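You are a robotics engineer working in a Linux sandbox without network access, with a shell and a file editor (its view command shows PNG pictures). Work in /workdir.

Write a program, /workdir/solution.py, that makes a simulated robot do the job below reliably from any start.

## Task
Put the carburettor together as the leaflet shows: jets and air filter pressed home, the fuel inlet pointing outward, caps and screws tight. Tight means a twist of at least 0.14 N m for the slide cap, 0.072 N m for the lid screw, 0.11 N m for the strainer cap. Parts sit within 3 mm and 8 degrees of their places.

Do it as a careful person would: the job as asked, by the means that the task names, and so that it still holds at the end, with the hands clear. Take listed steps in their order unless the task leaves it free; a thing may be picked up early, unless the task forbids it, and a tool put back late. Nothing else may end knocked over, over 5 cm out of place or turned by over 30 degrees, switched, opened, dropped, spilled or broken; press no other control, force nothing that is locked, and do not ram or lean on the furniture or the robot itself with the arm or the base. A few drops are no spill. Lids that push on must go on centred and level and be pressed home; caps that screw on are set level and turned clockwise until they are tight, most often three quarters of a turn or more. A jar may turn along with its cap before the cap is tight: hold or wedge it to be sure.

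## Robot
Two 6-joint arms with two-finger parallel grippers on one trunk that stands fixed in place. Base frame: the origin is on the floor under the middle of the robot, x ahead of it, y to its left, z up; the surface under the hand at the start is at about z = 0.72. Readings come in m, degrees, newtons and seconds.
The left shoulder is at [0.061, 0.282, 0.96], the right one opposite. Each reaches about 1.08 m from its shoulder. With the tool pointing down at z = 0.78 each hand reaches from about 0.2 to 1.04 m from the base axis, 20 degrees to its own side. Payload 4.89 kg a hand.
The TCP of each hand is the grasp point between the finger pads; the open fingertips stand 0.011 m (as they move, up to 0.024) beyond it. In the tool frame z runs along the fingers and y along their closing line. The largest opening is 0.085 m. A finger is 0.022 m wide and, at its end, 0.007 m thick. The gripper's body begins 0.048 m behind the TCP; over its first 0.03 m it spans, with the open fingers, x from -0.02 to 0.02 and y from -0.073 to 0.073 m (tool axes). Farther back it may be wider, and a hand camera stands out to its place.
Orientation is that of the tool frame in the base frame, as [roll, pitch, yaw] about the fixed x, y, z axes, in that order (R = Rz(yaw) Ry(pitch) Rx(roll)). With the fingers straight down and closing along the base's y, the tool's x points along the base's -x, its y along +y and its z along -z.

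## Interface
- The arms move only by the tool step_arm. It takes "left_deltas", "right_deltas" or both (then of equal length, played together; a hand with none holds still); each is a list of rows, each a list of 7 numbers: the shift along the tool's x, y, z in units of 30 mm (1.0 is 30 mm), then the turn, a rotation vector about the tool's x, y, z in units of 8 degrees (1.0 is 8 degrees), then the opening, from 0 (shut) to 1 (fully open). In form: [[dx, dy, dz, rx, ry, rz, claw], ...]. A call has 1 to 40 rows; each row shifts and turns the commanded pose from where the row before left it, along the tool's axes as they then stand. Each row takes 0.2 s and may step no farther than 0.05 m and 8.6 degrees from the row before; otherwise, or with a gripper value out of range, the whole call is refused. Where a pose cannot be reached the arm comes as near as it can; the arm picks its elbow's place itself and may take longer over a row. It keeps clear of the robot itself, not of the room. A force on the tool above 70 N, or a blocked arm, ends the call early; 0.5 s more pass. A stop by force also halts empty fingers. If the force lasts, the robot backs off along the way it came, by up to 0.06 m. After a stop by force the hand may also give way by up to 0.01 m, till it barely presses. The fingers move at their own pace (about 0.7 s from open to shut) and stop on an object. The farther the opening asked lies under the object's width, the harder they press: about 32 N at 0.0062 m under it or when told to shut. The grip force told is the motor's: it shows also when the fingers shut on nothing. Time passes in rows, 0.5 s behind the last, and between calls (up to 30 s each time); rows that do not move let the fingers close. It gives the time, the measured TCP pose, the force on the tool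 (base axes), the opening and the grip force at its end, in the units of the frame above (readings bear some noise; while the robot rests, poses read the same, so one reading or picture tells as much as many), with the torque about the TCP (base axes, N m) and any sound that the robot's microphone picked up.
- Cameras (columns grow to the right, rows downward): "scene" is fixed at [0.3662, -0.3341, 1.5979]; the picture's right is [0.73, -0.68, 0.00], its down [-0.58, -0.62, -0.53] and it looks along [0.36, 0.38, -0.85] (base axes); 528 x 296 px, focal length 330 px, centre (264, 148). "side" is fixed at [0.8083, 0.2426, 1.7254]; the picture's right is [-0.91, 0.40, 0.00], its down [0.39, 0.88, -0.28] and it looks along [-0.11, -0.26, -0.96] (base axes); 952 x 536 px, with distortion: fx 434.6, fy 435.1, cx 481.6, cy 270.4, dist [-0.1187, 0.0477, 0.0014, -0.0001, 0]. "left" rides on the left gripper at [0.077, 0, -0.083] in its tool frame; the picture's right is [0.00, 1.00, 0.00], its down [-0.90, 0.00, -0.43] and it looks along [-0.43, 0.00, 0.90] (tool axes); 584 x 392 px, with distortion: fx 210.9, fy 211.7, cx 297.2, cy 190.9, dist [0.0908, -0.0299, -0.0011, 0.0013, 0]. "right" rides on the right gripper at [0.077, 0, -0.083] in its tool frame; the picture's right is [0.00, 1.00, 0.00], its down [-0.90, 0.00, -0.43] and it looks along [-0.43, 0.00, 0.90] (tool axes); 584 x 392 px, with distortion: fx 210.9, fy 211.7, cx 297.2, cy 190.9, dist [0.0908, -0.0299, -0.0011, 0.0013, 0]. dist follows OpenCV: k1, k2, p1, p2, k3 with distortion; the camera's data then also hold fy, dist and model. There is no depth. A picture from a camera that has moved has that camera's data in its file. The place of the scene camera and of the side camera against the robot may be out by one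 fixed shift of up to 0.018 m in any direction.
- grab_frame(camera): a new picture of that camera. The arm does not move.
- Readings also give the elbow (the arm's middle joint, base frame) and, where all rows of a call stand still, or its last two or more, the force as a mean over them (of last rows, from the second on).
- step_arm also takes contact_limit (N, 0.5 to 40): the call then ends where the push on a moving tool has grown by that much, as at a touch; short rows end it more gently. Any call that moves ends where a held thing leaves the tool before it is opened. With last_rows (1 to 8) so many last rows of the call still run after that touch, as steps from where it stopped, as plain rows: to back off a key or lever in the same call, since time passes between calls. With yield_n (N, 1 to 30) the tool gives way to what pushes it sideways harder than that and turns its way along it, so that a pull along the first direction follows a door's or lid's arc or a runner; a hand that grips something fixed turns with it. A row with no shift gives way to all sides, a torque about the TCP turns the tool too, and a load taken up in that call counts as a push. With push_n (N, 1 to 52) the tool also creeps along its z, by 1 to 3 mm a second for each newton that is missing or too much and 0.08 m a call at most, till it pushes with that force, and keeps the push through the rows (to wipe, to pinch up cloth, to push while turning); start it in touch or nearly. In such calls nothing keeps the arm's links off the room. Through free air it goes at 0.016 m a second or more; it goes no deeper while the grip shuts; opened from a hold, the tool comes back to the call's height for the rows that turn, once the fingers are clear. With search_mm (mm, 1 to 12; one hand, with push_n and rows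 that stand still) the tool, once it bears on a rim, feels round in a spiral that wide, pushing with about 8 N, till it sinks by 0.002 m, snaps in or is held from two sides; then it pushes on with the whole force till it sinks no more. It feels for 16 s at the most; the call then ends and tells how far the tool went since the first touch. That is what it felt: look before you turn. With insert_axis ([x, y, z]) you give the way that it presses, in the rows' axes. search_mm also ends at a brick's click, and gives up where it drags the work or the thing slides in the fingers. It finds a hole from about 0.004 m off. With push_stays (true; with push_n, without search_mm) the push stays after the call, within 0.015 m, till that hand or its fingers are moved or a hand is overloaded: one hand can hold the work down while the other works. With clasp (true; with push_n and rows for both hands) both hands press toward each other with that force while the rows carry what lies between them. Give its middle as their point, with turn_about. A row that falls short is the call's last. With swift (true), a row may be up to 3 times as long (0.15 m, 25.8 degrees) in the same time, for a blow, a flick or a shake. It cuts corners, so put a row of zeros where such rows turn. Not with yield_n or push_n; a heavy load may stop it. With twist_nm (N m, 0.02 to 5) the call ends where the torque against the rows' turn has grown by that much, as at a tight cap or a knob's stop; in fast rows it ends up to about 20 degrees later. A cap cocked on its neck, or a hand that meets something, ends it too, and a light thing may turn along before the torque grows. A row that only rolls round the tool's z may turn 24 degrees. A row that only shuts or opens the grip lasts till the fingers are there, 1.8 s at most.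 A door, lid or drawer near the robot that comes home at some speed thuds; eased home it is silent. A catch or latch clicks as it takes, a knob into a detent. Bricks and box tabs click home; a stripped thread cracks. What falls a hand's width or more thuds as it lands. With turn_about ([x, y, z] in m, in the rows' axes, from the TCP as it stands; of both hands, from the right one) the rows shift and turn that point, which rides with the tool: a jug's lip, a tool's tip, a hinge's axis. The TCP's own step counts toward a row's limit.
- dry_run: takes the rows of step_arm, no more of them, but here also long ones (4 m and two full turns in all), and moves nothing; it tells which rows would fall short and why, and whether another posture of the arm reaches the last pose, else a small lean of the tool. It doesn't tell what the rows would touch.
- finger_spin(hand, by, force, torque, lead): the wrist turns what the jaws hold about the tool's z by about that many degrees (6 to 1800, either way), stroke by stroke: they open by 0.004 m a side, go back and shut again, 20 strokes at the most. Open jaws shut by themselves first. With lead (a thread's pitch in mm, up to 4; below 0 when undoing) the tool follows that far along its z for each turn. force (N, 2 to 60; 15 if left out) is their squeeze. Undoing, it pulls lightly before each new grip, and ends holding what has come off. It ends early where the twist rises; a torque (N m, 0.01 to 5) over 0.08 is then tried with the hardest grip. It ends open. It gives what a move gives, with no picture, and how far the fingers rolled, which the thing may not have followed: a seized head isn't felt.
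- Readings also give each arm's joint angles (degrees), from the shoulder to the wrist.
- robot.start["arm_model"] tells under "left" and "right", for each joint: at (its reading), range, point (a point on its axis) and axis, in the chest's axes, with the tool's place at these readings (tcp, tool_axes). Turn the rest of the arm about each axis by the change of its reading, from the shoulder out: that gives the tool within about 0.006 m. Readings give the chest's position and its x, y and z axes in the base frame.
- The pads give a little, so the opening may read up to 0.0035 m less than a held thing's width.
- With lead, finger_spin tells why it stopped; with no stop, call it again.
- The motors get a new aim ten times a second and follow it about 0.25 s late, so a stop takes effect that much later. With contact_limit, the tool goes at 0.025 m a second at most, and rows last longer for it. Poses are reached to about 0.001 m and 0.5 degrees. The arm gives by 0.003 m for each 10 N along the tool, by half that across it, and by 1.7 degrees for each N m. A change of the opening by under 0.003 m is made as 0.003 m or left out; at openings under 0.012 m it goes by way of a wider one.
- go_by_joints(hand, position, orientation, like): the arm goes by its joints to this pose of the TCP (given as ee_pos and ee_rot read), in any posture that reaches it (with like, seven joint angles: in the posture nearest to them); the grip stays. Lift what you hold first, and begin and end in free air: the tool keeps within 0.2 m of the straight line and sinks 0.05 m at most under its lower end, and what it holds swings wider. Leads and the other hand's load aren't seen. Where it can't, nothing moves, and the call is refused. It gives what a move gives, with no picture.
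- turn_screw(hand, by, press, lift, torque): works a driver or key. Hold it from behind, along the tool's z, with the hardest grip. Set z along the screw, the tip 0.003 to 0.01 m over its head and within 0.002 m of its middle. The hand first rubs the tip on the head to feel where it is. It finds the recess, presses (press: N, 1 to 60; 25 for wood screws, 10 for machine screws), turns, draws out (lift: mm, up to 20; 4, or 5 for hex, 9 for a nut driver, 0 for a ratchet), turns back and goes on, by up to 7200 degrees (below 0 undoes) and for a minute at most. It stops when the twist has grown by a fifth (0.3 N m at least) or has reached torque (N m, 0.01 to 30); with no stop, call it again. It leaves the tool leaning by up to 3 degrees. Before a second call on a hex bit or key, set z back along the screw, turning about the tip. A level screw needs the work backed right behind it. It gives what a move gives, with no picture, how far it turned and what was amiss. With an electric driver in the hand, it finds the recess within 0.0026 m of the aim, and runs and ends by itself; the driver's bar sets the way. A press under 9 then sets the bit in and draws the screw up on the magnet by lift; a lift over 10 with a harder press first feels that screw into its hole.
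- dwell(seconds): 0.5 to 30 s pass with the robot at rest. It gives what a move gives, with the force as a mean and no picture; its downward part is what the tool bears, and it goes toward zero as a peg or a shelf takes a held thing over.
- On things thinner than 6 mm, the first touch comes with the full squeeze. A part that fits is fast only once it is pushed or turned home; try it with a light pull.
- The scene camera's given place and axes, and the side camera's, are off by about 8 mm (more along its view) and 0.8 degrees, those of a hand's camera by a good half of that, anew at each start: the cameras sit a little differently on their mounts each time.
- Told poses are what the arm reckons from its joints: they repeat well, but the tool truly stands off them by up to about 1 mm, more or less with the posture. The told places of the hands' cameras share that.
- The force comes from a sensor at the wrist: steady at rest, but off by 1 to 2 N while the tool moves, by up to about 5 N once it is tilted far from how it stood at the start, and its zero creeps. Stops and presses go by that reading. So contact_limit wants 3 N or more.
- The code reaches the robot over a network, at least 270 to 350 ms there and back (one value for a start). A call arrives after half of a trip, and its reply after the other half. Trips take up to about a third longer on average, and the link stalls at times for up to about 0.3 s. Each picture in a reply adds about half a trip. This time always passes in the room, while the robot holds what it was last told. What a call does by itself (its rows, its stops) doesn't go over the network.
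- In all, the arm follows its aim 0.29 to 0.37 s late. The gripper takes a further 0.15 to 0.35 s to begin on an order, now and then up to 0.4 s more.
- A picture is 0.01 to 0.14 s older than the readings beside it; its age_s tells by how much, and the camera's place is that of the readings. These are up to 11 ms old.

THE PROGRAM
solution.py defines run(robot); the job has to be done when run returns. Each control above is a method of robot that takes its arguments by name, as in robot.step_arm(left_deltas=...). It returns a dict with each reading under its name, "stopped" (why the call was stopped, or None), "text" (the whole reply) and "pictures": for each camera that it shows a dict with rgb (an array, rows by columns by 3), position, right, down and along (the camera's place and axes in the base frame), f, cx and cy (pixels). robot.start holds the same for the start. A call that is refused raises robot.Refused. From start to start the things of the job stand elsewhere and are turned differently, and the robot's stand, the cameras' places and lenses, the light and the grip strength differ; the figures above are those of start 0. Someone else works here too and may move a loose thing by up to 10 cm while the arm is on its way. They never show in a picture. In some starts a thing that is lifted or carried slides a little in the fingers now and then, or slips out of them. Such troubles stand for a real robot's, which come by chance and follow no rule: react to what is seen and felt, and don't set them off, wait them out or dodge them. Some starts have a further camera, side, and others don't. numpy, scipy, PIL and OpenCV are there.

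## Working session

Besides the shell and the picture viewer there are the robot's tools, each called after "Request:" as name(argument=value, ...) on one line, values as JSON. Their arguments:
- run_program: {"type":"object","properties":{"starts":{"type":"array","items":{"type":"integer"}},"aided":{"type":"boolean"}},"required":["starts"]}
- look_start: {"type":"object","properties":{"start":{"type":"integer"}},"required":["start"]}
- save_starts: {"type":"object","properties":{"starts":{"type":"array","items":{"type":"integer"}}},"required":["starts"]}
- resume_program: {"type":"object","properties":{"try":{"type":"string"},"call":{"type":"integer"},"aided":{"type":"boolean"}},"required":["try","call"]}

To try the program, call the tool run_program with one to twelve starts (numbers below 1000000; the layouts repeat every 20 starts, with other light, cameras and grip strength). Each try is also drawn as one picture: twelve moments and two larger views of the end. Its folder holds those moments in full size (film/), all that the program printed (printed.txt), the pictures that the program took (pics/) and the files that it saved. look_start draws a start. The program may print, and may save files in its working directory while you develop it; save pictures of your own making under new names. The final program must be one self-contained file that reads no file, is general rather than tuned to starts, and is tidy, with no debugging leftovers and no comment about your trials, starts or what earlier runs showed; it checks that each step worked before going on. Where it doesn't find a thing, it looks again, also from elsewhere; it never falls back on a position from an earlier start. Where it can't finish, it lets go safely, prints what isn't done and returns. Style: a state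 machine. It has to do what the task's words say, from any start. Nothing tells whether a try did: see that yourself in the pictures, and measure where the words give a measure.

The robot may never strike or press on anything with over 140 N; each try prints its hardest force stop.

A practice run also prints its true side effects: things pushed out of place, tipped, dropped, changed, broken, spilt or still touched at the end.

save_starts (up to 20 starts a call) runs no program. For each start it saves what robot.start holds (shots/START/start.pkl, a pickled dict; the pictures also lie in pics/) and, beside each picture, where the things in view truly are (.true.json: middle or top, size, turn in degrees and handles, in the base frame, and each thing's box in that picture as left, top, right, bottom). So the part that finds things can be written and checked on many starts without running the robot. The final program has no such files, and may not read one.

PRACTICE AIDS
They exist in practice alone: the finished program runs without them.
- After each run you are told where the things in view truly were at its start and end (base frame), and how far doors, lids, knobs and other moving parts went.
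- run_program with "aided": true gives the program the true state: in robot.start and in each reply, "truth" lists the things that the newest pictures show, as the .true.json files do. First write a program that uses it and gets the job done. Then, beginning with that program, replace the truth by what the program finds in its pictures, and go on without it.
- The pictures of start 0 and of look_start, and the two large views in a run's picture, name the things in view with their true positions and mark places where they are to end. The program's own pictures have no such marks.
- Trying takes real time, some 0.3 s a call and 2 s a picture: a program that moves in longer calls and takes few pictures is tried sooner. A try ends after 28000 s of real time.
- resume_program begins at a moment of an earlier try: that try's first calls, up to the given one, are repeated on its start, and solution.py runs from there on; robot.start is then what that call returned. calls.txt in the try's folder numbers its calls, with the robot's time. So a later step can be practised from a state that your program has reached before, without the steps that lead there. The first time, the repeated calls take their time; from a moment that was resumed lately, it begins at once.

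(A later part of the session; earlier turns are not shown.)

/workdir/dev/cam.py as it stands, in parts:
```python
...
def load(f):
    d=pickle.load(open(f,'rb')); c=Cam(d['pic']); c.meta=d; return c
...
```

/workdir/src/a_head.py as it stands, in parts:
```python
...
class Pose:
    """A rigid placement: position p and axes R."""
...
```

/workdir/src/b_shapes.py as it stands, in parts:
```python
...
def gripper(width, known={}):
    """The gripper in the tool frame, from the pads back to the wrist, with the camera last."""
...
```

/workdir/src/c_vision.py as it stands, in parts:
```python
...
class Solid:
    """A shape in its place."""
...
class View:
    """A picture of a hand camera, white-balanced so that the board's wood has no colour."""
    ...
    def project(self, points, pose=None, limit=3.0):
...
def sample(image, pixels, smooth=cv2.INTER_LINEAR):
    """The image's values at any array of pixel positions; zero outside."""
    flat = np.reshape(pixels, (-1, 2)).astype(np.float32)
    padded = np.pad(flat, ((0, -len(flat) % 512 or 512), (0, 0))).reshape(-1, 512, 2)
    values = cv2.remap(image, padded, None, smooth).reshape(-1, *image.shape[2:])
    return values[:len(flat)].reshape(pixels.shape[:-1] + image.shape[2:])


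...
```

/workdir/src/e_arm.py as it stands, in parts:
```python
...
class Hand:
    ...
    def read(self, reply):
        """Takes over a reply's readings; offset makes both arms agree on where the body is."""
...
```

```bash
cd /workdir; cat dev/dv.py dev/sheet.py dev/ov.py dev/base1.py dev/e1.py summ.py; python3 summ.py | head -60; ls shots/0 shots/0/* tmp
```

```text
import sys,pickle,glob,json,time
import numpy as np
np.set_printoptions(precision=4,suppress=True,linewidth=170)
for _f in sorted(glob.glob('/workdir/src/[a-y]_*.py')): exec(compile(open(_f).read(),_f,'exec'))
import sys,cv2,numpy as np
# sheet.py out cols scale crop(x0,y0,x1,y1|-) files...
out,cols,sc,crop=sys.argv[1],int(sys.argv[2]),float(sys.argv[3]),sys.argv[4]
ims=[]
for f in sys.argv[5:]:
    im=cv2.imread(f)
    if crop!='-':
        a=[int(x) for x in crop.split(',')]; im=im[a[1]:a[3],a[0]:a[2]]
    im=cv2.resize(im,None,fx=sc,fy=sc,interpolation=cv2.INTER_CUBIC if sc>1 else cv2.INTER_AREA)
    cv2.putText(im,f.split('/')[-1][:-4],(3,14),0,0.5,(0,255,255),1); ims.append(im)
h=max(i.shape[0] for i in ims); w=max(i.shape[1] for i in ims)
ims=[np.pad(i,((0,h-i.shape[0]),(0,w-i.shape[1]),(0,0))) for i in ims]
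while len(ims)%cols: ims.append(ims[0]*0)
cv2.imwrite(out,np.vstack([np.hstack(ims[i:i+cols]) for i in range(0,len(ims),cols)]))
import sys; sys.path.insert(0,'dev')
from rect import *
# side-on profile pictures: project onto the vertical plane through the axis, or the plane of a lying part
xr=np.load('tmp/xr.npy'); xl=np.load('tmp/xl.npy')
exec(open('dev/dv.py').read())
def over(c,shape,pose,half=0.03,size=360):
    mid=pose(shape.middle); d=unit(mid-c.c); ex=unit(np.cross(d,-c.M[1]))*-1; ex=unit(np.cross(c.M[1],d)); ey=np.cross(d,ex)
    res=2*half/size
    im=ortho(c,mid,ex,ey,half,half,res)[:size,:size]; im=(255*(im/255.)**0.7).astype(np.uint8)
    o=shape.outline(pose.local(c.c)); P=pose(o.points); r=P-c.c; Q=c.c+r*(dot(mid-c.c,d)/dot(r,d))[:,None]-mid
    for x,y,k in zip(Q@ex/res+size/2,Q@ey/res+size/2,o.outer): cv2.circle(im,(int(round(x)),int(round(y))),1,(255,0,255) if k==0 else (0,255,0),-1)
    return im
if __name__=='__main__':
  out=[]
  for k in (1,3,4,5,8,13):
    c=corrected(load(f'runs/005_start4/body{k}.pkl'),xr)
    t=time.time(); out.append(over(c,BODY,Pose([0.6908,0.05,0.732]),0.1,640)); print(time.time()-t)
  cv2.imwrite('tmp/a.png',np.vstack([np.hstack(out[:3]),np.hstack(out[3:])]))
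import numpy as np, cv2, pickle, time, os
from scipy.spatial.transform import Rotation as Rot
np.set_printoptions(precision=4,suppress=True,linewidth=160)
def rot(v): return Rot.from_rotvec(v).as_matrix()
def rx(d): return rot([np.radians(d),0,0])
def ry(d): return rot([0,np.radians(d),0])
def rz(d): return rot([0,0,np.radians(d)])
DOWN=np.diag([-1.,1,-1]); Z=np.array([0,0,1.])
CAM=np.array([0.077,0,-0.083])
def tip(w): return 0.011+np.sqrt(.0575**2-(w/2-.0057)**2)-.044
class Arm:
    def __init__(s,robot,side):
        s.r=robot; s.side=side; s.read(robot.start); s.claw=min(1,s.w/0.085); s.cp=s.p; s.cR=s.R
    def read(s,o):
        s.o=o; k=s.side
        s.p=np.array(o[k+'_ee_pos']); s.R=Rot.from_euler('xyz',o[k+'_ee_rot'],degrees=True).as_matrix()
        s.w=o[k+'_gripper_width']; s.f=np.array(o[k+'_wrist_force']); s.q=o[k+'_joint angles']; s.m=np.array(o[k+'_moment']); s.g=o[k+'_grasp_force']
    def rows(s,p,R,step=0.04,ang=8):
        p0=s.cp; R0=s.cR
        dv=Rot.from_matrix(R0.T@R).as_rotvec()
        n=int(max(1,np.ceil(np.linalg.norm(p-p0)/step),np.ceil(np.degrees(np.linalg.norm(dv))/ang)))
        out=[];Rc=R0
        for i in range(n):
            out.append([float(x) for x in list(Rc.T@(p-p0)/n/0.03)+list(np.degrees(dv)/n/8)+[s.claw]])
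            Rc=Rc@rot(dv/n)
        return out
    def call(s,rows,**kw):
        o=s.r.step_arm(**{s.side+'_deltas':rows},**kw); s.read(o); return o
    def go(s,p,R=None,step=0.04,ang=8,hold=2,**kw):
        R=s.cR if R is None else R; p=np.array(p,float)
        rows=s.rows(p,R,step,ang)+[[0]*6+[s.claw]]*hold
        for i in range(0,len(rows),40):
            o=s.call(rows[i:i+40],**kw)
            if o['stopped']: 
                print('stopped',o['stopped']); s.cp,s.cR=s.p,s.R; return o
        s.cp,s.cR=p,R
        if 'push_n' in kw or 'yield_n' in kw: s.cp,s.cR=s.p,s.R
        return o
    def still(s,n=3,**kw):
        o=s.call([[0]*6+[s.claw]]*n,**kw)
        if kw: s.cp,s.cR=s.p,s.R
        return o
    def grip(s,w,n=1):
        s.claw=float(np.clip(w/0.085,0,1)); return s.still(n)
    def err(s): return (s.p-s.cp)*1e3, np.degrees(Rot.from_matrix(s.R@s.cR.T).as_rotvec())
    def snap(s,name,cam=None,other=None):
        o=s.r.grab_frame(camera=cam or s.side)
        pic=o['pictures'][cam or s.side]
        pickle.dump(dict(pic=pic,p=s.p,R=s.R,w=s.w,q=s.q,truth=o.get('truth'),other=other and (other.p,other.R,other.w)),open(name+'.pkl','wb'))
        cv2.imwrite(name+'.png',pic['rgb'][:,:,::-1])
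        return o
    def view(s,name,target,dist,yaw,tilt,d=(-0.2,0,0.98),other=None):
        Rt=rz(yaw)@ry(tilt)@DOWN
        s.go(np.array(target)-Rt@(np.array(d)*dist+CAM),Rt,hold=3); return s.snap(name,other=other)
def extra(o):
    return [l for l in o['text'].split('\n') if not l.startswith(('left_','right_','chest','clock','left joints','right joints'))]
def truth(o):
    T={}
    for t in o['truth']: T.setdefault(t['name'],[]).append(t)
    return T
def run(robot):
    L=Arm(robot,'left'); R=Arm(robot,'right'); T=truth(robot.start)
    home={'left':[0.5,0.35,1.05],'right':[0.5,-0.3,1.05]}
    L.go(home['left']); R.go(home['right'])
    b=np.array(T['carburettor body'][0]['centre']); tgt=b+[0,0,0.03]
    for A,s in ((R,1),(L,-1)):
        for k,(yaw,tilt,dist) in enumerate([(0,0,.2),(0,11,.14),(0,-35,.16),(45,-35,.16),(90,-35,.16),(90,11,.14),(45,11,.14),(-45,11,.14),(-90,11,.14),(-90,-15,.15),(-45,-30,.16),(0,11,.2)]):
            A.view(f'{A.side}{k}',tgt,dist,s*yaw,tilt)
        A.go(home[A.side],DOWN)
    def show(A,B,s,name,zg,w,yaw,i=0):
        c=np.array(T[name][i]['centre']); Rt=rz(yaw)@DOWN
        wd=T[name][i]['size'][0] if name!='chamber lid' else 0.02
        A.grip(w); A.go([c[0],c[1],0.88],Rt); p=np.array([c[0],c[1],zg+tip(wd)]); A.go(p,step=0.02)
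        A.grip(0); A.still(); print(name,A.w,A.g,A.f)
        A.go([c[0],c[1],0.9],step=0.02); A.go([0.55,c[1]*0.5,0.95])
        S=np.array([0.55,0,0.93]); n=name.replace(' ','_')
        for j,(el,roll) in enumerate([(90,0),(90,60),(125,0)]):
            Rs=rz(s*60)@ry(-el)@rz(-roll*s)@DOWN
            A.go(S-Rs[:,2]*0.03,Rs)
            if j==0:
                Rb=rz(s*80)@DOWN; B.go(S-Rb@(np.array([0.05,0,1])*0.075+CAM)+[0,0,0.06],Rb); B.go(B.cp-[0,0,0.06])
            B.still(); A.read(B.o); B.snap(f'{n}{j}',other=A)
        B.go(B.cp+[0,0,0.06]); B.go(home[B.side])
        A.go([0.55,c[1]*0.5,0.95],Rt); A.go([c[0],c[1],0.9]); A.go(p+[0,0,0.0005],step=0.02); A.grip(w); A.go([c[0],c[1],0.9],step=0.02); A.go(home[A.side],DOWN)
    L.grip(0.085)
    for a in [('air filter',0.765,0.08,0),('slide cap',0.741,0.05,0),('throttle slide',0.76,0.035,90),('slide spring',0.757,0.03,0)]: show(R,L,1,*a)
    R.grip(0.085)
    for a in [('strainer cap',0.745,0.04,90),('chamber lid',0.757,0.035,90),('float',0.75,0.045,0),('fuel strainer',0.748,0.025,0)]: show(L,R,-1,*a)
import pickle, json, glob, numpy as np
for s in range(20):
    d=pickle.load(open(f'shots/{s}/start.pkl','rb'))
    th={}
    for f in glob.glob(f'shots/{s}/pics/*.true.json'):
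        for t in json.load(open(f))['things']:
            th[(t['name'],tuple(t['centre']))]=t
    print('---',s,d['left_ee_pos'],d['right_ee_pos'],d['chest position'],{k:(v['rgb'].shape[:2],round(v['f'])) for k,v in d['pictures'].items()})
    for k,t in sorted(th.items()):
        print('   ',t['name'],t['centre'],t['size'],t['yaw'],t['tilt'])
--- 0 [0.6862, 0.2905, 1.0019] [0.684, -0.3321, 1.0264] [-0.0001, -0.0001, 0.96] {'scene': ((296, 528), 330), 'right': ((392, 584), 211), 'left': ((392, 584), 211), 'side': ((536, 952), 435)}
    air filter [0.718, -0.283, 0.753] [0.056, 0.056, 0.043] 73.0 0
    carburettor board [0.725, 0.05, 0.739] [0.78, 0.27, 0.038] -90.0 0
    carburettor body [0.74, 0.05, 0.775] [0.18, 0.144, 0.086] -90.0 0
    chamber lid [0.78, 0.349, 0.748] [0.056, 0.073, 0.032] -90.0 0
    cross screwdriver [0.63, -0.185, 0.747] [0.204, 0.034, 0.031] -90.0 0
    float [0.844, 0.086, 0.749] [0.03, 0.03, 0.034] -90.0 0
    fuel strainer [0.646, 0.027, 0.742] [0.012, 0.012, 0.02] -49.0 0
    idle jet [0.77, -0.087, 0.736] [0.008, 0.008, 0.029] -54.0 90
    lid gasket [0.79, 0.275, 0.745] [0.048, 0.073, 0.002] -90.0 0
    lid screw [0.672, 0.249, 0.735] [0.009, 0.009, 0.018] 99.0 80
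    lid screw [0.689, -0.084, 0.735] [0.009, 0.009, 0.018] -34.0 80
    main jet [0.817, -0.066, 0.737] [0.011, 0.011, 0.037] 27.0 84
    slide cap [0.845, -0.199, 0.743] [0.034, 0.034, 0.022] 178.0 0
    slide spring [0.857, -0.116, 0.748] [0.011, 0.011, 0.032] -158.0 0
    strainer cap [0.763, 0.407, 0.741] [0.026, 0.026, 0.019] -177.0 0
    throttle slide [0.785, -0.166, 0.75] [0.019, 0.019, 0.036] -142.0 0
--- 1 [0.655, 0.4041, 1.0637] [0.6477, -0.1638, 0.9992] [-0.0, -0.0, 0.9601] {'scene': ((296, 528), 386), 'right': ((392, 584), 211), 'left': ((392, 584), 211), 'side': ((536, 952), 644)}
    air filter [0.669, -0.151, 0.753] [0.056, 0.056, 0.043] -165.0 0
    carburettor board [0.675, 0.15, 0.739] [0.78, 0.27, 0.038] -90.0 0
    carburettor body [0.69, 0.15, 0.775] [0.18, 0.144, 0.086] -90.0 0
    chamber lid [0.724, 0.471, 0.748] [0.056, 0.073, 0.032] 165.0 0
    cross screwdriver [0.58, -0.085, 0.747] [0.204, 0.034, 0.031] -90.0 0
    float [0.8, 0.139, 0.749] [0.03, 0.03, 0.034] 155.0 0
    fuel strainer [0.637, 0.419, 0.742] [0.012, 0.012, 0.02] 144.0 0
    idle jet [0.794, -0.02, 0.736] [0.008, 0.008, 0.029] 24.0 90
    lid gasket [0.74, 0.375, 0.745] [0.048, 0.073, 0.002] -90.0 0
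    lid screw [0.593, 0.207, 0.735] [0.009, 0.009, 0.018] -144.0 80
    lid screw [0.703, 0.556, 0.723] [0.009, 0.009, 0.018] 128.0 80
    main jet [0.721, -0.064, 0.737] [0.011, 0.011, 0.037] -56.0 84
    slide cap [0.582, 0.056, 0.743] [0.034, 0.034, 0.022] 59.0 0
    slide spring [0.715, -0.035, 0.748] [0.011, 0.011, 0.032] -142.0 0
    strainer cap [0.655, 0.53, 0.741] [0.026, 0.026, 0.019] 98.0 0
    throttle slide [0.791, 0.086, 0.75] [0.019, 0.019, 0.036] -98.0 0
--- 2 [0.7001, 0.3243, 1.0001] [0.6187, -0.2133, 1.0827] [-0.0, -0.0001, 0.9599] {'scene': ((296, 528), 393), 'right': ((392, 584), 211), 'left': ((392, 584), 211), 'side': ((536, 952), 635)}
    air filter [0.753, -0.283, 0.753] [0.056, 0.056, 0.043] -117.0 0
    carburettor board [0.725, 0.05, 0.739] [0.78, 0.27, 0.038] -90.0 0
    carburettor body [0.74, 0.05, 0.775] [0.18, 0.144, 0.086] -90.0 0
    chamber lid [0.839, 0.383, 0.748] [0.056, 0.073, 0.032] 143.0 0
    cross screwdriver [0.63, -0.185, 0.747] [0.204, 0.034, 0.031] -90.0 0
    float [0.743, 0.214, 0.749] [0.03, 0.03, 0.034] 136.0 0
    fuel strainer [0.691, 0.264, 0.742] [0.012, 0.012, 0.02] -84.0 0
    idle jet [0.861, -0.033, 0.736] [0.008, 0.008, 0.029] 84.0 90
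    lid gasket [0.79, 0.275, 0.745] [0.048, 0.073, 0.002] -90.0 0
    lid screw [0.639, 0.17, 0.735] [0.009, 0.009, 0.018] 90.0 80
    lid screw [0.721, 0.33, 0.735] [0.009, 0.009, 0.018] 90.0 80
    main jet [0.849, -0.146, 0.737] [0.011, 0.011, 0.037] 14.0 84
    slide cap [0.697, -0.159, 0.743] [0.034, 0.034, 0.022] 20.0 0
    slide spring [0.834, 0.071, 0.748] [0.011, 0.011, 0.032] -147.0 0
    strainer cap [0.758, 0.482, 0.73] [0.026, 0.026, 0.019] -104.0 180
    throttle slide [0.777, -0.079, 0.75] [0.019, 0.019, 0.036] -36.0 0
--- 3 [0.503, 0.2471, 1.061] [0.5467, -0.1254, 1.0466] [0.0002, -0.0, 0.9601] {'scene': ((296, 528), 327), 'right': ((392, 584), 211), 'left': ((392, 584), 211), 'side': ((536, 952), 590)}
    air filter [0.669, -0.189, 0.753] [0.056, 0.056, 0.043] 142.0 0
    carburettor board [0.675, 0.15, 0.739] [0.78, 0.27, 0.038] -90.0 0
    carburettor body [0.69, 0.15, 0.775] [0.18, 0.144, 0.086] -90.0 0
    chamber lid [0.738, 0.529, 0.748] [0.056, 0.073, 0.032] 179.0 0
    cross screwdriver [0.58, -0.085, 0.747] [0.204, 0.034, 0.031] -90.0 0
    float [0.795, 0.315, 0.749] [0.03, 0.03, 0.034] 116.0 0
    fuel strainer [0.787, 0.446, 0.742] [0.012, 0.012, 0.02] -94.0 0
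    idle jet [0.833, 0.079, 0.724] [0.008, 0.008, 0.029] -157.0 90
shots/0/start.pkl

shots/0:
pics
start.pkl

shots/0/pics:
000_left.json
000_left.png
000_left.true.json
000_right.json
000_right.png
000_right.true.json
000_scene.json
000_scene.png
000_scene.true.json
000_side.json
000_side.png
000_side.true.json

tmp:
a.png
b.png
leaf.png
left.png
right.png
scene.png
side.png
t.py
xl.npy
xr.npyTraceback (most recent call last):
  File "/workdir/summ.py", line 10, in <module>
    print('   ',t['name'],t['centre'],t['size'],t['yaw'],t['tilt'])
    ~~~~~^^^^^^^^^^^^^^^^^^^^^^^^^^^^^^^^^^^^^^^^^^^^^^^^^^^^^^^^^^
BrokenPipeError: [Errno 32] Broken pipe
```

View /workdir/start0/pics/000_side.png

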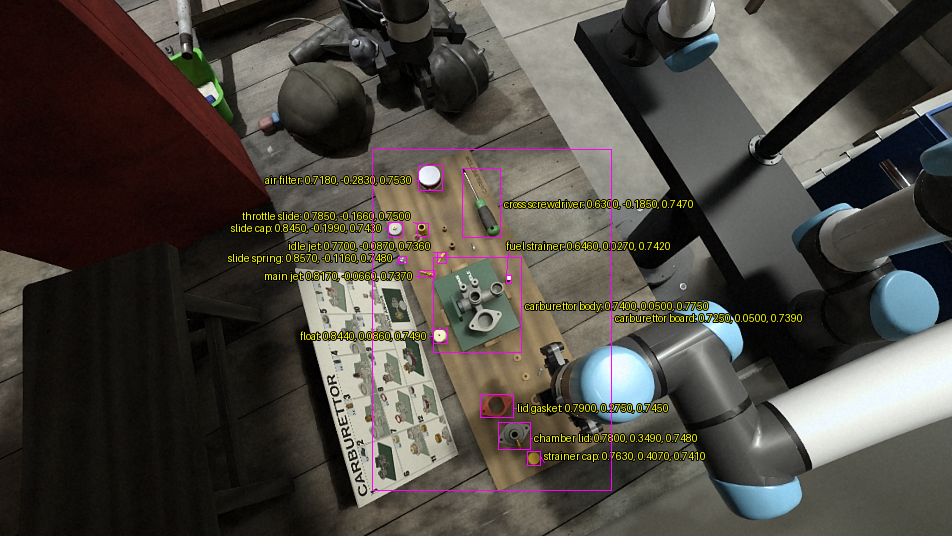

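View /workdir/start0/pics/000_left.png

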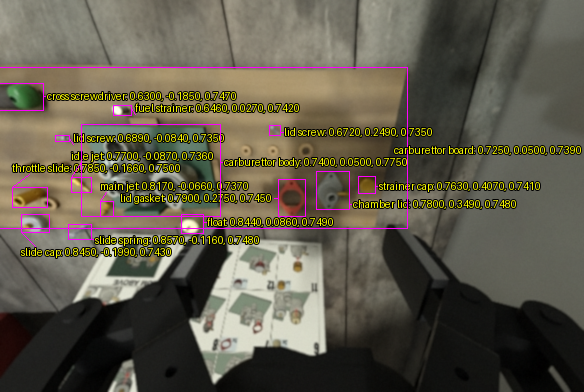

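View /workdir/tmp/leaf.png

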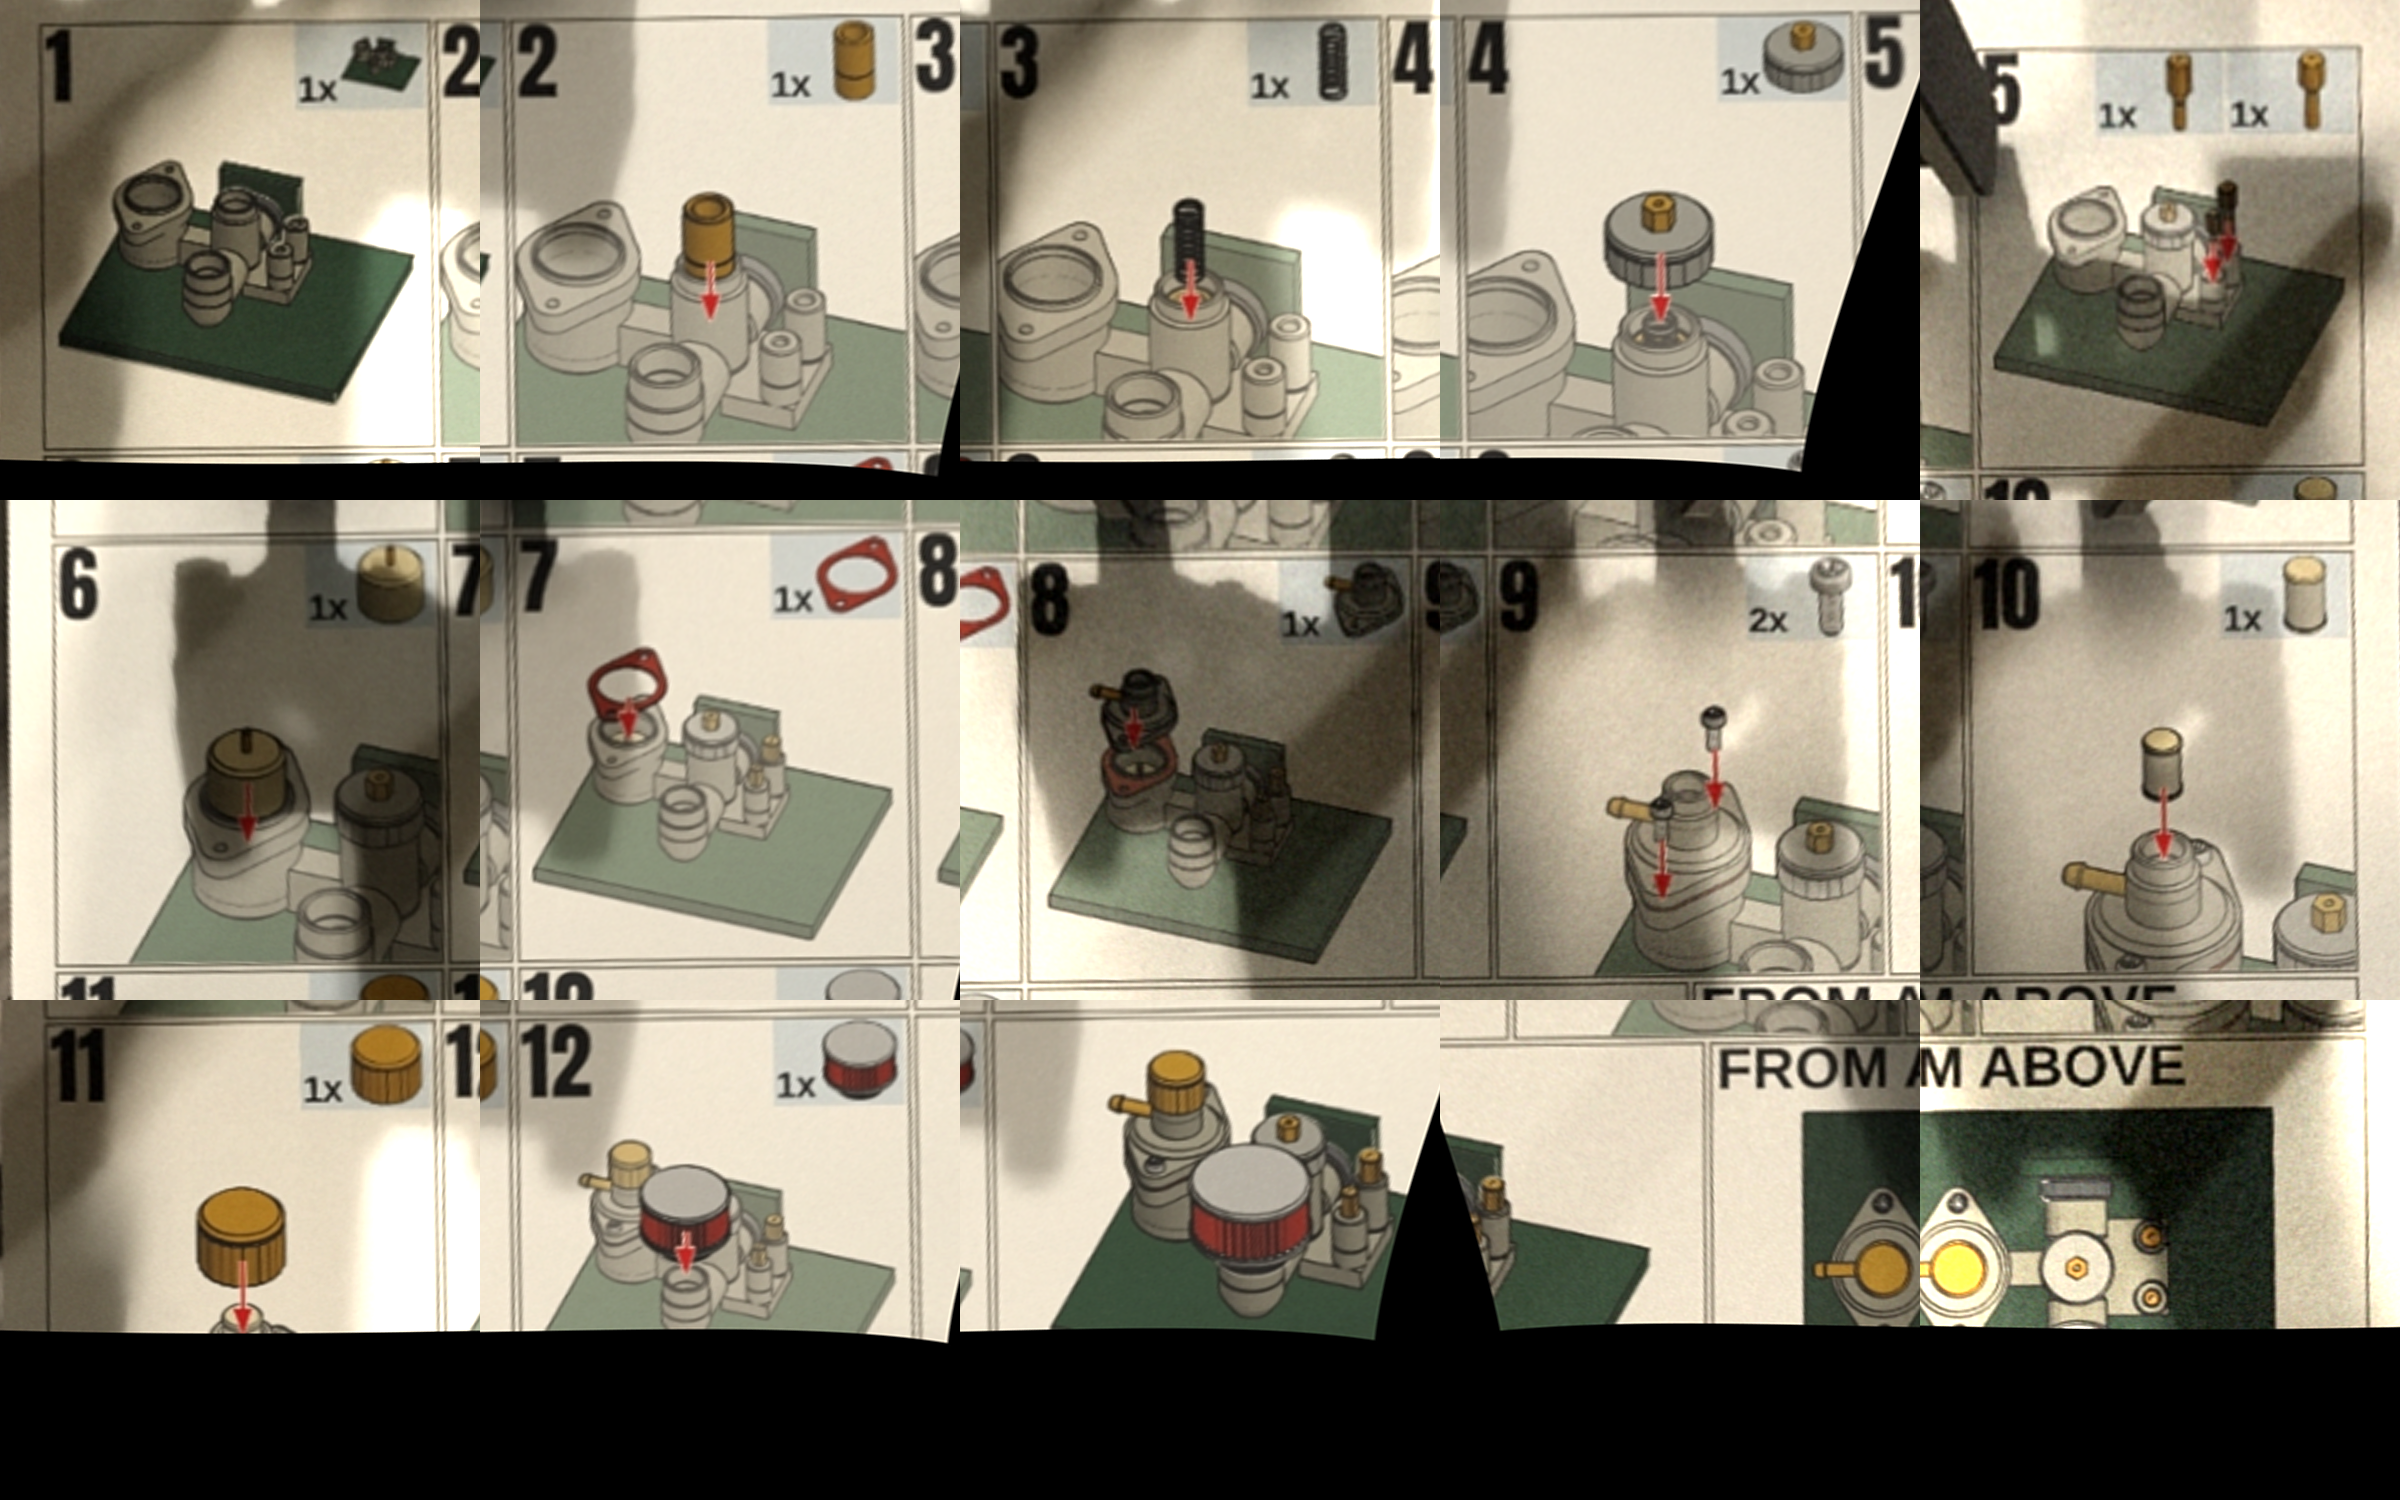

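```bash
cd /workdir; python3 -c "
import json
d=json.load(open('shots/0/pics/000_side.true.json'))
for k in d:
    if k!='things': print(k,d[k])
for t in d['things']: print(t)
"; cat runs/007_start0/printed.txt | head -30; ls runs/007_start0 runs/005_start4; cat dev/cam.py dev/rect.py
```

```text
time_s 0.0
{'name': 'throttle slide', 'centre': [0.785, -0.166, 0.75], 'size': [0.019, 0.019, 0.036], 'yaw': -142.0, 'tilt': 0, 'foot_top_z': [0.732, 0.768], 'box': [417, 223, 428, 236]}
{'name': 'slide spring', 'centre': [0.857, -0.116, 0.748], 'size': [0.011, 0.011, 0.032], 'yaw': -158.0, 'tilt': 0, 'foot_top_z': [0.732, 0.764], 'box': [399, 256, 406, 263]}
{'name': 'float', 'centre': [0.844, 0.086, 0.749], 'size': [0.03, 0.03, 0.034], 'yaw': -90.0, 'tilt': 0, 'foot_top_z': [0.732, 0.766], 'box': [433, 329, 447, 343]}
{'name': 'lid gasket', 'centre': [0.79, 0.275, 0.745], 'size': [0.048, 0.073, 0.002], 'yaw': -90.0, 'tilt': 0, 'foot_top_z': [0.744, 0.745], 'box': [480, 394, 513, 417]}
{'name': 'chamber lid', 'centre': [0.78, 0.349, 0.748], 'size': [0.056, 0.073, 0.032], 'yaw': -90.0, 'tilt': 0, 'foot_top_z': [0.732, 0.764], 'box': [498, 422, 530, 449]}
{'name': 'fuel strainer', 'centre': [0.646, 0.027, 0.742], 'size': [0.012, 0.012, 0.02], 'yaw': -49.0, 'tilt': 0, 'foot_top_z': [0.732, 0.752], 'box': [506, 275, 511, 283]}
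{'name': 'slide cap', 'centre': [0.845, -0.199, 0.743], 'size': [0.034, 0.034, 0.022], 'yaw': 178.0, 'tilt': 0, 'foot_top_z': [0.732, 0.754], 'box': [388, 222, 402, 236]}
{'name': 'main jet', 'centre': [0.817, -0.066, 0.737], 'size': [0.011, 0.011, 0.037], 'yaw': 27.0, 'tilt': 84, 'foot_top_z': [0.728, 0.745], 'box': [419, 270, 434, 277]}
{'name': 'idle jet', 'centre': [0.77, -0.087, 0.736], 'size': [0.008, 0.008, 0.029], 'yaw': -54.0, 'tilt': 90, 'foot_top_z': [0.731, 0.741], 'box': [437, 252, 446, 263]}
{'name': 'air filter', 'centre': [0.718, -0.283, 0.753], 'size': [0.056, 0.056, 0.043], 'yaw': 73.0, 'tilt': 0, 'foot_top_z': [0.732, 0.775], 'box': [418, 165, 442, 190]}
{'name': 'lid screw', 'centre': [0.689, -0.084, 0.735], 'size': [0.009, 0.009, 0.018], 'yaw': -34.0, 'tilt': 80, 'foot_top_z': [0.728, 0.743]}
{'name': 'lid screw', 'centre': [0.672, 0.249, 0.735], 'size': [0.009, 0.009, 0.018], 'yaw': 99.0, 'tilt': 80, 'foot_top_z': [0.728, 0.743]}
{'name': 'strainer cap', 'centre': [0.763, 0.407, 0.741], 'size': [0.026, 0.026, 0.019], 'yaw': -177.0, 'tilt': 0, 'foot_top_z': [0.732, 0.751], 'box': [527, 451, 540, 465]}
{'name': 'cross screwdriver', 'centre': [0.63, -0.185, 0.747], 'size': [0.204, 0.034, 0.031], 'yaw': -90.0, 'tilt': 0, 'foot_top_z': [0.732, 0.763], 'handles': [[0.63, -0.129, 0.747]], 'box': [462, 168, 500, 237]}
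{'name': 'carburettor body', 'centre': [0.74, 0.05, 0.775], 'size': [0.18, 0.144, 0.086], 'yaw': -90.0, 'tilt': 0, 'foot_top_z': [0.732, 0.818], 'box': [433, 257, 521, 352]}
{'name': 'carburettor board', 'centre': [0.725, 0.05, 0.739], 'size': [0.78, 0.27, 0.038], 'yaw': -90.0, 'tilt': 0, 'foot_top_z': [0.72, 0.758], 'box': [372, 149, 611, 490]}
air filter 0.0 24.4 [ 0.7 -0.5  0.2]
stopped stopped in row 15 (right hand): the arm was blocked (forearm on something outside); the commanded pose is now the measured one
stopped stopped in row 7 (right hand): the force on the tool passed its limit at 70 N (the readings are from after the stop); the commanded pose is now the measured one
slide cap 0.034 31.2 [-0.6  0.4  0. ]
stopped stopped in row 7 (right hand): the force on the tool passed its limit at 70 N (the readings are from after the stop); the commanded pose is now the measured one
stopped stopped in row 5 (right hand): the force on the tool passed its limit at 70 N (the readings are from after the stop); the commanded pose is now the measured one
throttle slide 0.0 25.8 [-0.7  0.   3. ]
stopped stopped in row 8 (right hand): the force on the tool passed its limit at 75 N (the readings are from after the stop); the commanded pose is now the measured one
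stopped stopped in row 6 (right hand): the force on the tool passed its limit at 102 N (the readings are from after the stop); the commanded pose is now the measured one
slide spring 0.0 21.6 [-1.9  4.8 13.2]
stopped stopped in row 3 (right hand): the held thing left the tool; the commanded pose is now the measured one
stopped stopped in row 6 (right hand): the force on the tool passed its limit at 70 N (the readings are from after the stop); the commanded pose is now the measured one
strainer cap 0.0259 31.9 [0.5 0.4 1.6]
stopped stopped in row 8 (left hand): the force on the tool passed its limit at 73 N (the readings are from after the stop); the commanded pose is now the measured one
stopped stopped in row 6 (left hand): the force on the tool passed its limit at 95 N (the readings are from after the stop); the commanded pose is now the measured one
chamber lid 0.0 21.8 [1.6 0.6 2.1]
stopped stopped in row 3 (left hand): the held thing left the tool; the commanded pose is now the measured one
stopped stopped in row 9 (left hand): the force on the tool passed its limit at 93 N (the readings are from after the stop); the commanded pose is now the measured one
stopped stopped in row 13 (left hand): the force on the tool passed its limit at 70 N (the readings are from after the stop); the commanded pose is now the measured one
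stopped stopped in row 4 (left hand): the force on the tool passed its limit at 70 N (the readings are from after the stop); the commanded pose is now the measured one
float 0.0 22.0 [-6.6  3.   4.4]
stopped stopped in row 5 (left hand): the held thing left the tool; the commanded pose is now the measured one
stopped stopped in row 3 (left hand): the force on the tool passed its limit at 70 N (the readings are from after the stop); the commanded pose is now the measured one
stopped stopped in row 5 (left hand): the force on the tool passed its limit at 70 N (the readings are from after the stop); the commanded pose is now the measured one
fuel strainer 0.0 25.6 [-0.1  0.5  0. ]
runs/005_start4:
air_filter0.pkl
air_filter0.png
air_filter1.pkl
air_filter1.png
air_filter2.pkl
air_filter2.png
air_filter3.pkl
air_filter3.png
body0.pkl
body0.png
body1.pkl
body1.png
body10.pkl
body10.png
body11.pkl
body11.png
body12.pkl
body12.png
body13.pkl
body13.png
body14.pkl
body14.png
body2.pkl
body2.png
body3.pkl
body3.png
body4.pkl
body4.png
body5.pkl
body5.png
body6.pkl
body6.png
body7.pkl
body7.png
body8.pkl
body8.png
body9.pkl
body9.png
calls.txt
chamber_lid0.pkl
chamber_lid0.png
chamber_lid1.pkl
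chamber_lid1.png
chamber_lid2.pkl
chamber_lid2.png
chamber_lid3.pkl
chamber_lid3.png
film
film.png
float0.pkl
float0.png
float1.pkl
float1.png
float2.pkl
float2.png
float3.pkl
float3.png
fuel_strainer0.pkl
fuel_strainer0.png
fuel_strainer1.pkl
fuel_strainer1.png
fuel_strainer2.pkl
fuel_strainer2.png
fuel_strainer3.pkl
fuel_strainer3.png
idle_jet0.pkl
idle_jet0.png
idle_jet1.pkl
idle_jet1.png
idle_jet2.pkl
idle_jet2.png
idle_jet3.pkl
idle_jet3.png
lid_gasket0.pkl
lid_gasket0.png
lid_gasket1.pkl
lid_gasket1.png
lid_gasket2.pkl
lid_gasket2.png
lid_gasket3.pkl
lid_gasket3.png
lid_screw0.pkl
lid_screw0.png
lid_screw1.pkl
lid_screw1.png
lid_screw2.pkl
lid_screw2.png
lid_screw3.pkl
lid_screw3.png
main_jet0.pkl
main_jet0.png
main_jet1.pkl
main_jet1.png
main_jet2.pkl
main_jet2.png
main_jet3.pkl
main_jet3.png
pics
printed.txt
slide_cap0.pkl
slide_cap0.png
slide_cap1.pkl
slide_cap1.png
slide_cap2.pkl
slide_cap2.png
slide_cap3.pkl
slide_cap3.png
slide_spring0.pkl
slide_spring0.png
slide_spring1.pkl
slide_spring1.png
slide_spring2.pkl
slide_spring2.png
slide_spring3.pkl
slide_spring3.png
solution.py
strainer_cap0.pkl
strainer_cap0.png
strainer_cap1.pkl
strainer_cap1.png
strainer_cap2.pkl
strainer_cap2.png
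strainer_cap3.pkl
strainer_cap3.png
throttle_slide0.pkl
throttle_slide0.png
throttle_slide1.pkl
throttle_slide1.png
throttle_slide2.pkl
throttle_slide2.png
throttle_slide3.pkl
throttle_slide3.png

runs/007_start0:
air_filter0.pkl
air_filter0.png
air_filter1.pkl
air_filter1.png
air_filter2.pkl
air_filter2.png
calls.txt
chamber_lid0.pkl
chamber_lid0.png
chamber_lid1.pkl
chamber_lid1.png
chamber_lid2.pkl
chamber_lid2.png
film
film.png
float0.pkl
float0.png
float1.pkl
float1.png
float2.pkl
float2.png
fuel_strainer0.pkl
fuel_strainer0.png
fuel_strainer1.pkl
fuel_strainer1.png
fuel_strainer2.pkl
fuel_strainer2.png
left0.pkl
left0.png
left1.pkl
left1.png
left10.pkl
left10.png
left11.pkl
left11.png
left2.pkl
left2.png
left3.pkl
left3.png
left4.pkl
left4.png
left5.pkl
left5.png
left6.pkl
left6.png
left7.pkl
left7.png
left8.pkl
left8.png
left9.pkl
left9.png
pics
printed.txt
right0.pkl
right0.png
right1.pkl
right1.png
right10.pkl
right10.png
right11.pkl
right11.png
right2.pkl
right2.png
right3.pkl
right3.png
right4.pkl
right4.png
right5.pkl
right5.png
right6.pkl
right6.png
right7.pkl
right7.png
right8.pkl
right8.png
right9.pkl
right9.png
slide_cap0.pkl
slide_cap0.png
slide_cap1.pkl
slide_cap1.png
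slide_cap2.pkl
slide_cap2.png
slide_spring0.pkl
slide_spring0.png
slide_spring1.pkl
slide_spring1.png
slide_spring2.pkl
slide_spring2.png
solution.py
strainer_cap0.pkl
strainer_cap0.png
strainer_cap1.pkl
strainer_cap1.png
strainer_cap2.pkl
strainer_cap2.png
throttle_slide0.pkl
throttle_slide0.png
throttle_slide1.pkl
throttle_slide1.png
throttle_slide2.pkl
throttle_slide2.png
import numpy as np, cv2, pickle
class Cam:
    def __init__(s,pic):
        s.c=np.array(pic['position'],float); M=np.array([pic['right'],pic['down'],pic['along']],float)
        u,_,v=np.linalg.svd(M); s.M=u@v
        s.K=np.array([[pic['f'],0,pic['cx']],[0,pic.get('fy',pic['f']),pic['cy']],[0,0,1.]]); s.d=np.array(pic.get('dist',np.zeros(5)),float)
        s.rgb=pic['rgb']
    def proj(s,P):
        P=np.asarray(P,float); q=(P-s.c)@s.M.T; x=q[...,0]/q[...,2]; y=q[...,1]/q[...,2]
        r=x*x+y*y; k1,k2,p1,p2,k3=s.d; g=1+k1*r+k2*r*r+k3*r**3
        u=x*g+2*p1*x*y+p2*(r+2*x*x); v=y*g+p1*(r+2*y*y)+2*p2*x*y
        bad=(q[...,2]<0.005)|(r>3.0)
        out=np.stack([u*s.K[0,0]+s.K[0,2],v*s.K[1,1]+s.K[1,2]],-1); out[bad]=-1e4
        return out
    def ray(s,uv):
        uv=np.asarray(uv,float).reshape(-1,1,2)
        n=cv2.undistortPointsIter(uv,s.K,s.d,None,None,(3,30,1e-9)).reshape(-1,2)
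        d=np.c_[n,np.ones(len(n))]@s.M
        return d/np.linalg.norm(d,axis=1,keepdims=True)
def load(f):
    d=pickle.load(open(f,'rb')); c=Cam(d['pic']); c.meta=d; return c
def tri(cs,ds):
    A=np.zeros((3,3));b=np.zeros(3)
    for c,d in zip(cs,ds):
        P=np.eye(3)-np.outer(d,d);A+=P;b+=P@c
    return np.linalg.solve(A,b)
import sys; sys.path.insert(0,'dev')
from ba import *
def ortho(c,o,ex,ey,hw,hh,res=0.0002):
    xs=np.arange(-hw,hw,res); ys=np.arange(-hh,hh,res)
    P=np.array(o)+xs[None,:,None]*np.array(ex)+ys[:,None,None]*np.array(ey)
    uv=c.proj(P).astype(np.float32)
    return cv2.remap(c.rgb,uv[...,0],uv[...,1],cv2.INTER_CUBIC)[:,:,::-1].copy()
def ringpts(c,r,n=72):
    t=np.arange(n)*2*np.pi/n
    return np.array(c)+r*np.c_[np.cos(t),np.sin(t),0*t],np.c_[np.cos(t),np.sin(t),0*t]
def edge(c,P,N,rng=2.5,sign=0):
    uv=c.proj(P); T=np.cross([0,0,1],N); t=c.proj(P+1e-4*T)-uv; n=np.c_[t[:,1],-t[:,0]]; n/=np.linalg.norm(n,axis=1,keepdims=True)+1e-12
    n*=np.sign(np.sum(n*(c.proj(P+1e-4*N)-uv),1))[:,None]
    s=np.arange(-rng-.5,rng+.51,0.25); S=(uv[:,None]+n[:,None]*s[None,:,None]).astype(np.float32)
    v=cv2.remap(np.log(c.rgb.astype(np.float32)+10),S[...,0],S[...,1],cv2.INTER_CUBIC)
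    g=np.linalg.norm(v[:,4:]-v[:,:-4],axis=2); 
    if sign: g=g*(np.sign((v[:,4:]-v[:,:-4]).sum(2))==sign)
    k=g.argmax(1); ok=(k>0)&(k<g.shape[1]-1)&(g.max(1)>0.12)&(uv[:,1]>3)&(uv[:,0]>3)&(uv[:,0]<580)&(uv[:,1]<300)
    return uv+n*s[2:-2][k][:,None],n,ok
def fitring(cs,c,r,rngs=(4,3,2,1.5,1.5),sign=0):
    x=np.r_[c,r]
    for rng in rngs:
        P,N=ringpts(x[:3],x[3]); E=[edge(cam,P,N,rng,sign) for cam in cs]
        def f(x):
            P,_=ringpts(x[:3],x[3])
            return np.concatenate([np.sum((cam.proj(P)-e)*n,1)[ok] for cam,(e,n,ok) in zip(cs,E)])
        o=least_squares(f,x,loss='cauchy',f_scale=0.5,x_scale=1e-3); x=o.x
    return x,np.median(abs(o.fun)),len(o.fun)
```

```bash
cd /workdir; cat > tmp/t.py <<'E'
exec(open('dev/dv.py').read())
def truth(s):
    th={}
    for f in glob.glob(f'shots/{s}/pics/*.true.json'):
        for t in json.load(open(f))['things']: th.setdefault(t['name'],{})[tuple(t['centre'])]=t
    return {k:list(v.values()) for k,v in th.items()}
for s in range(20):
    d=pickle.load(open(f'shots/{s}/start.pkl','rb')); b=np.array(truth(s)['carburettor body'][0]['centre']); b[2]=.732
    out=[]
    for k in ('scene','left','right'):
        v=View(d['pictures'][k],Pose(),np.array([150,115,75.]),Solid(gripper(.085),Pose([0,0,5])))
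        P=b+np.array([(x,y,0.008) for x in (-.05,-.04,.04,.05) for y in (-.07,-.06,.06,.07)])
        W=b+np.array([(x,y,0.0) for x in np.linspace(-.12,.09,8) for y in (-.3,-.2,-.15,.15,.2,.3)])
        def med(P):
            px=v.project(P); c=sample(v.rgb.astype(np.float32),px); c=c[c.sum(1)>0]
            return np.median(c,0).round().astype(int) if len(c) else None
        out.append((k,med(P),med(W),np.median(v.rgb.reshape(-1,3),0).astype(int)))
    print(s,*[f'{k} {a} {w} {m}' for k,a,w,m in out],sep=' | ')
print(d.keys()); print(d['arm_model']['left'].keys())
E
python3 tmp/t.py
```

```text
0 | scene [ 77 106  83] [138 119  89] [91 89 78] | left [100 127 111] [139 123  97] [98 98 87] | right [ 95 115  87] [161 126  95] [95 86 73]
1 | scene [106 121  96] [156 123  87] [103  91  75] | left [ 91 108  88] [130 101  72] [84 77 64] | right [60 86 66] [124 107  81] [70 67 56]
2 | scene [ 85 118  94] [157 136 104] [115 117 101] | left [103 122 104] [164 142 107] [115 112  98] | right [ 93 128 101] [171 145 109] [114 109  95]
3 | scene [86 99 78] [136 106  73] [83 74 61] | left [75 90 69] [128 102  72] [107  96  78] | right [68 97 70] [139 112  80] [94 84 68]
4 | scene [170 147 105] [159 135  98] [104  94  72] | left [102 121 100] [143 123  84] [109 103  86] | right [ 95 126  90] [159 133  90] [117 106  81]
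5 | scene [ 85 106  87] [139 113  85] [81 73 64] | left [76 93 81] [127 106  82] [84 82 73] | right [63 77 68] [139 117  89] [81 77 65]
6 | scene [101 120 102] [141 113  86] [89 83 73] | left [ 82 105  91] [114 100  73] [82 81 73] | right [70 97 78] [133 115  91] [83 82 73]
7 | scene [ 86 105  85] [116  97  69] [75 69 57] | left [ 85 108  89] [113  91  62] [99 91 76] | right [68 95 71] [139 115  83] [75 68 56]
8 | scene [ 99 117 103] [129 112  85] [83 83 74] | left [ 92 116 105] [121 102  76] [78 79 70] | right [64 96 78] [127 110  85] [95 93 82]Traceback (most recent call last):
  File "/workdir/tmp/t.py", line 8, in <module>
    d=pickle.load(open(f'shots/{s}/start.pkl','rb')); b=np.array(truth(s)['carburettor body'][0]['centre']); b[2]=.732
                                                                 ~~~~~~~~^^^^^^^^^^^^^^^^^^^^
KeyError: 'carburettor body'
```

```bash
cd /workdir; python3 - <<'E'
import json,glob,pickle
for s in range(20):
    th={}
    for f in glob.glob(f'shots/{s}/pics/*.true.json'):
        for t in json.load(open(f))['things']: th.setdefault(t['name'],{})[tuple(t['centre'])]=t
    print(s,len(th),[f.split('_')[-1][:-10] for f in glob.glob(f'shots/{s}/pics/*.true.json')], [k for k in th if 'body' in k or 'board' in k], list(th.get('carburettor board',{})))
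d=pickle.load(open('shots/0/start.pkl','rb')); print(d.keys()); print(d['arm_model']['left'])
E
python3 dev/sheet.py tmp/a.png 5 0.6 - $(for s in $(seq 0 19); do echo shots/$s/pics/000_scene.png; done)
```

```text
0 15 ['side', 'scene', 'right', 'left'] ['carburettor body', 'carburettor board'] [(0.725, 0.05, 0.739)]
1 15 ['side', 'scene', 'right', 'left'] ['carburettor body', 'carburettor board'] [(0.675, 0.15, 0.739)]
2 15 ['side', 'scene', 'right', 'left'] ['carburettor body', 'carburettor board'] [(0.725, 0.05, 0.739)]
3 15 ['side', 'scene', 'right', 'left'] ['carburettor body', 'carburettor board'] [(0.675, 0.15, 0.739)]
4 15 ['side', 'scene', 'right', 'left'] ['carburettor body', 'carburettor board'] [(0.675, 0.05, 0.739)]
5 15 ['side', 'scene', 'right', 'left'] ['carburettor body'] []
6 15 ['side', 'scene', 'right', 'left'] ['carburettor body', 'carburettor board'] [(0.625, 0.05, 0.739)]
7 15 ['side', 'scene', 'right', 'left'] ['carburettor body', 'carburettor board'] [(0.625, 0.1, 0.739)]
8 15 ['side', 'scene', 'right', 'left'] ['carburettor body', 'carburettor board'] [(0.675, 0.1, 0.739)]
9 15 ['side', 'scene', 'right', 'left'] [] []
10 15 ['side', 'scene', 'right', 'left'] ['carburettor body', 'carburettor board'] [(0.625, 0.15, 0.739)]
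11 15 ['side', 'scene', 'right', 'left'] ['carburettor body'] []
12 15 ['side', 'scene', 'right', 'left'] ['carburettor body', 'carburettor board'] [(0.725, 0.05, 0.739)]
13 15 ['side', 'scene', 'right', 'left'] ['carburettor body', 'carburettor board'] [(0.675, 0.05, 0.739)]
14 15 ['side', 'scene', 'right', 'left'] ['carburettor body', 'carburettor board'] [(0.725, 0.1, 0.739)]
15 15 ['side', 'scene', 'right', 'left'] ['carburettor body'] []
16 15 ['side', 'scene', 'right', 'left'] ['carburettor body', 'carburettor board'] [(0.725, 0.05, 0.739)]
17 15 ['side', 'scene', 'right', 'left'] ['carburettor body', 'carburettor board'] [(0.725, 0.05, 0.739)]
18 15 ['side', 'scene', 'right', 'left'] ['carburettor body', 'carburettor board'] [(0.675, 0.1, 0.739)]
19 15 ['side', 'scene', 'right', 'left'] ['carburettor body', 'carburettor board'] [(0.725, 0.05, 0.739)]
dict_keys(['stopped', 'text', 'clock', 'left_ee_pos', 'left_ee_rot', 'left_wrist_force', 'left_moment', 'left_gripper_width', 'left_grasp_force', 'left_joint angles', 'left_elbow', 'right_ee_pos', 'right_ee_rot', 'right_wrist_force', 'right_moment', 'right_gripper_width', 'right_grasp_force', 'right_joint angles', 'right_elbow', 'chest position', 'chest axes', 'pictures', 'arm_model'])
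{'at': [-0.41, 20.72, 0.0, 86.09, 106.7, 90.02, -0.43], 'range': [[-170.0, 170.0], [-95.0, 112.0], [0.0, 0.0], [2.0, 164.0], [-66.0, 273.0], [-170.0, 170.0], [-175.0, 175.0]], 'point': [[0.06, 0.42, 0.0], [0.061, 0.282, 0.0], [0.061, 0.282, 0.0], [0.2104, 0.4141, 0.3975], [0.5857, 0.4168, 0.2842], [0.5866, 0.2898, 0.2842], [0.6864, 0.2905, 0.184]], 'axis': [[0.0, 0.0, -1.0], [-0.0072, 1.0, 0.0], [0.0, 0.0, 0.0], [-0.0072, 1.0, 0.0], [0.0072, -1.0, 0.0], [1.0, 0.0072, -0.0018], [0.0018, -0.0003, 1.0]], 'slides': [False, False, False, False, False, False, False], 'tcp': [0.6861, 0.2906, 0.042], 'tool_axes': [[-1.0, 0.0003, 0.0018], [0.0003, 1.0, 0.0003], [-0.0018, 0.0003, -1.0]]}
```

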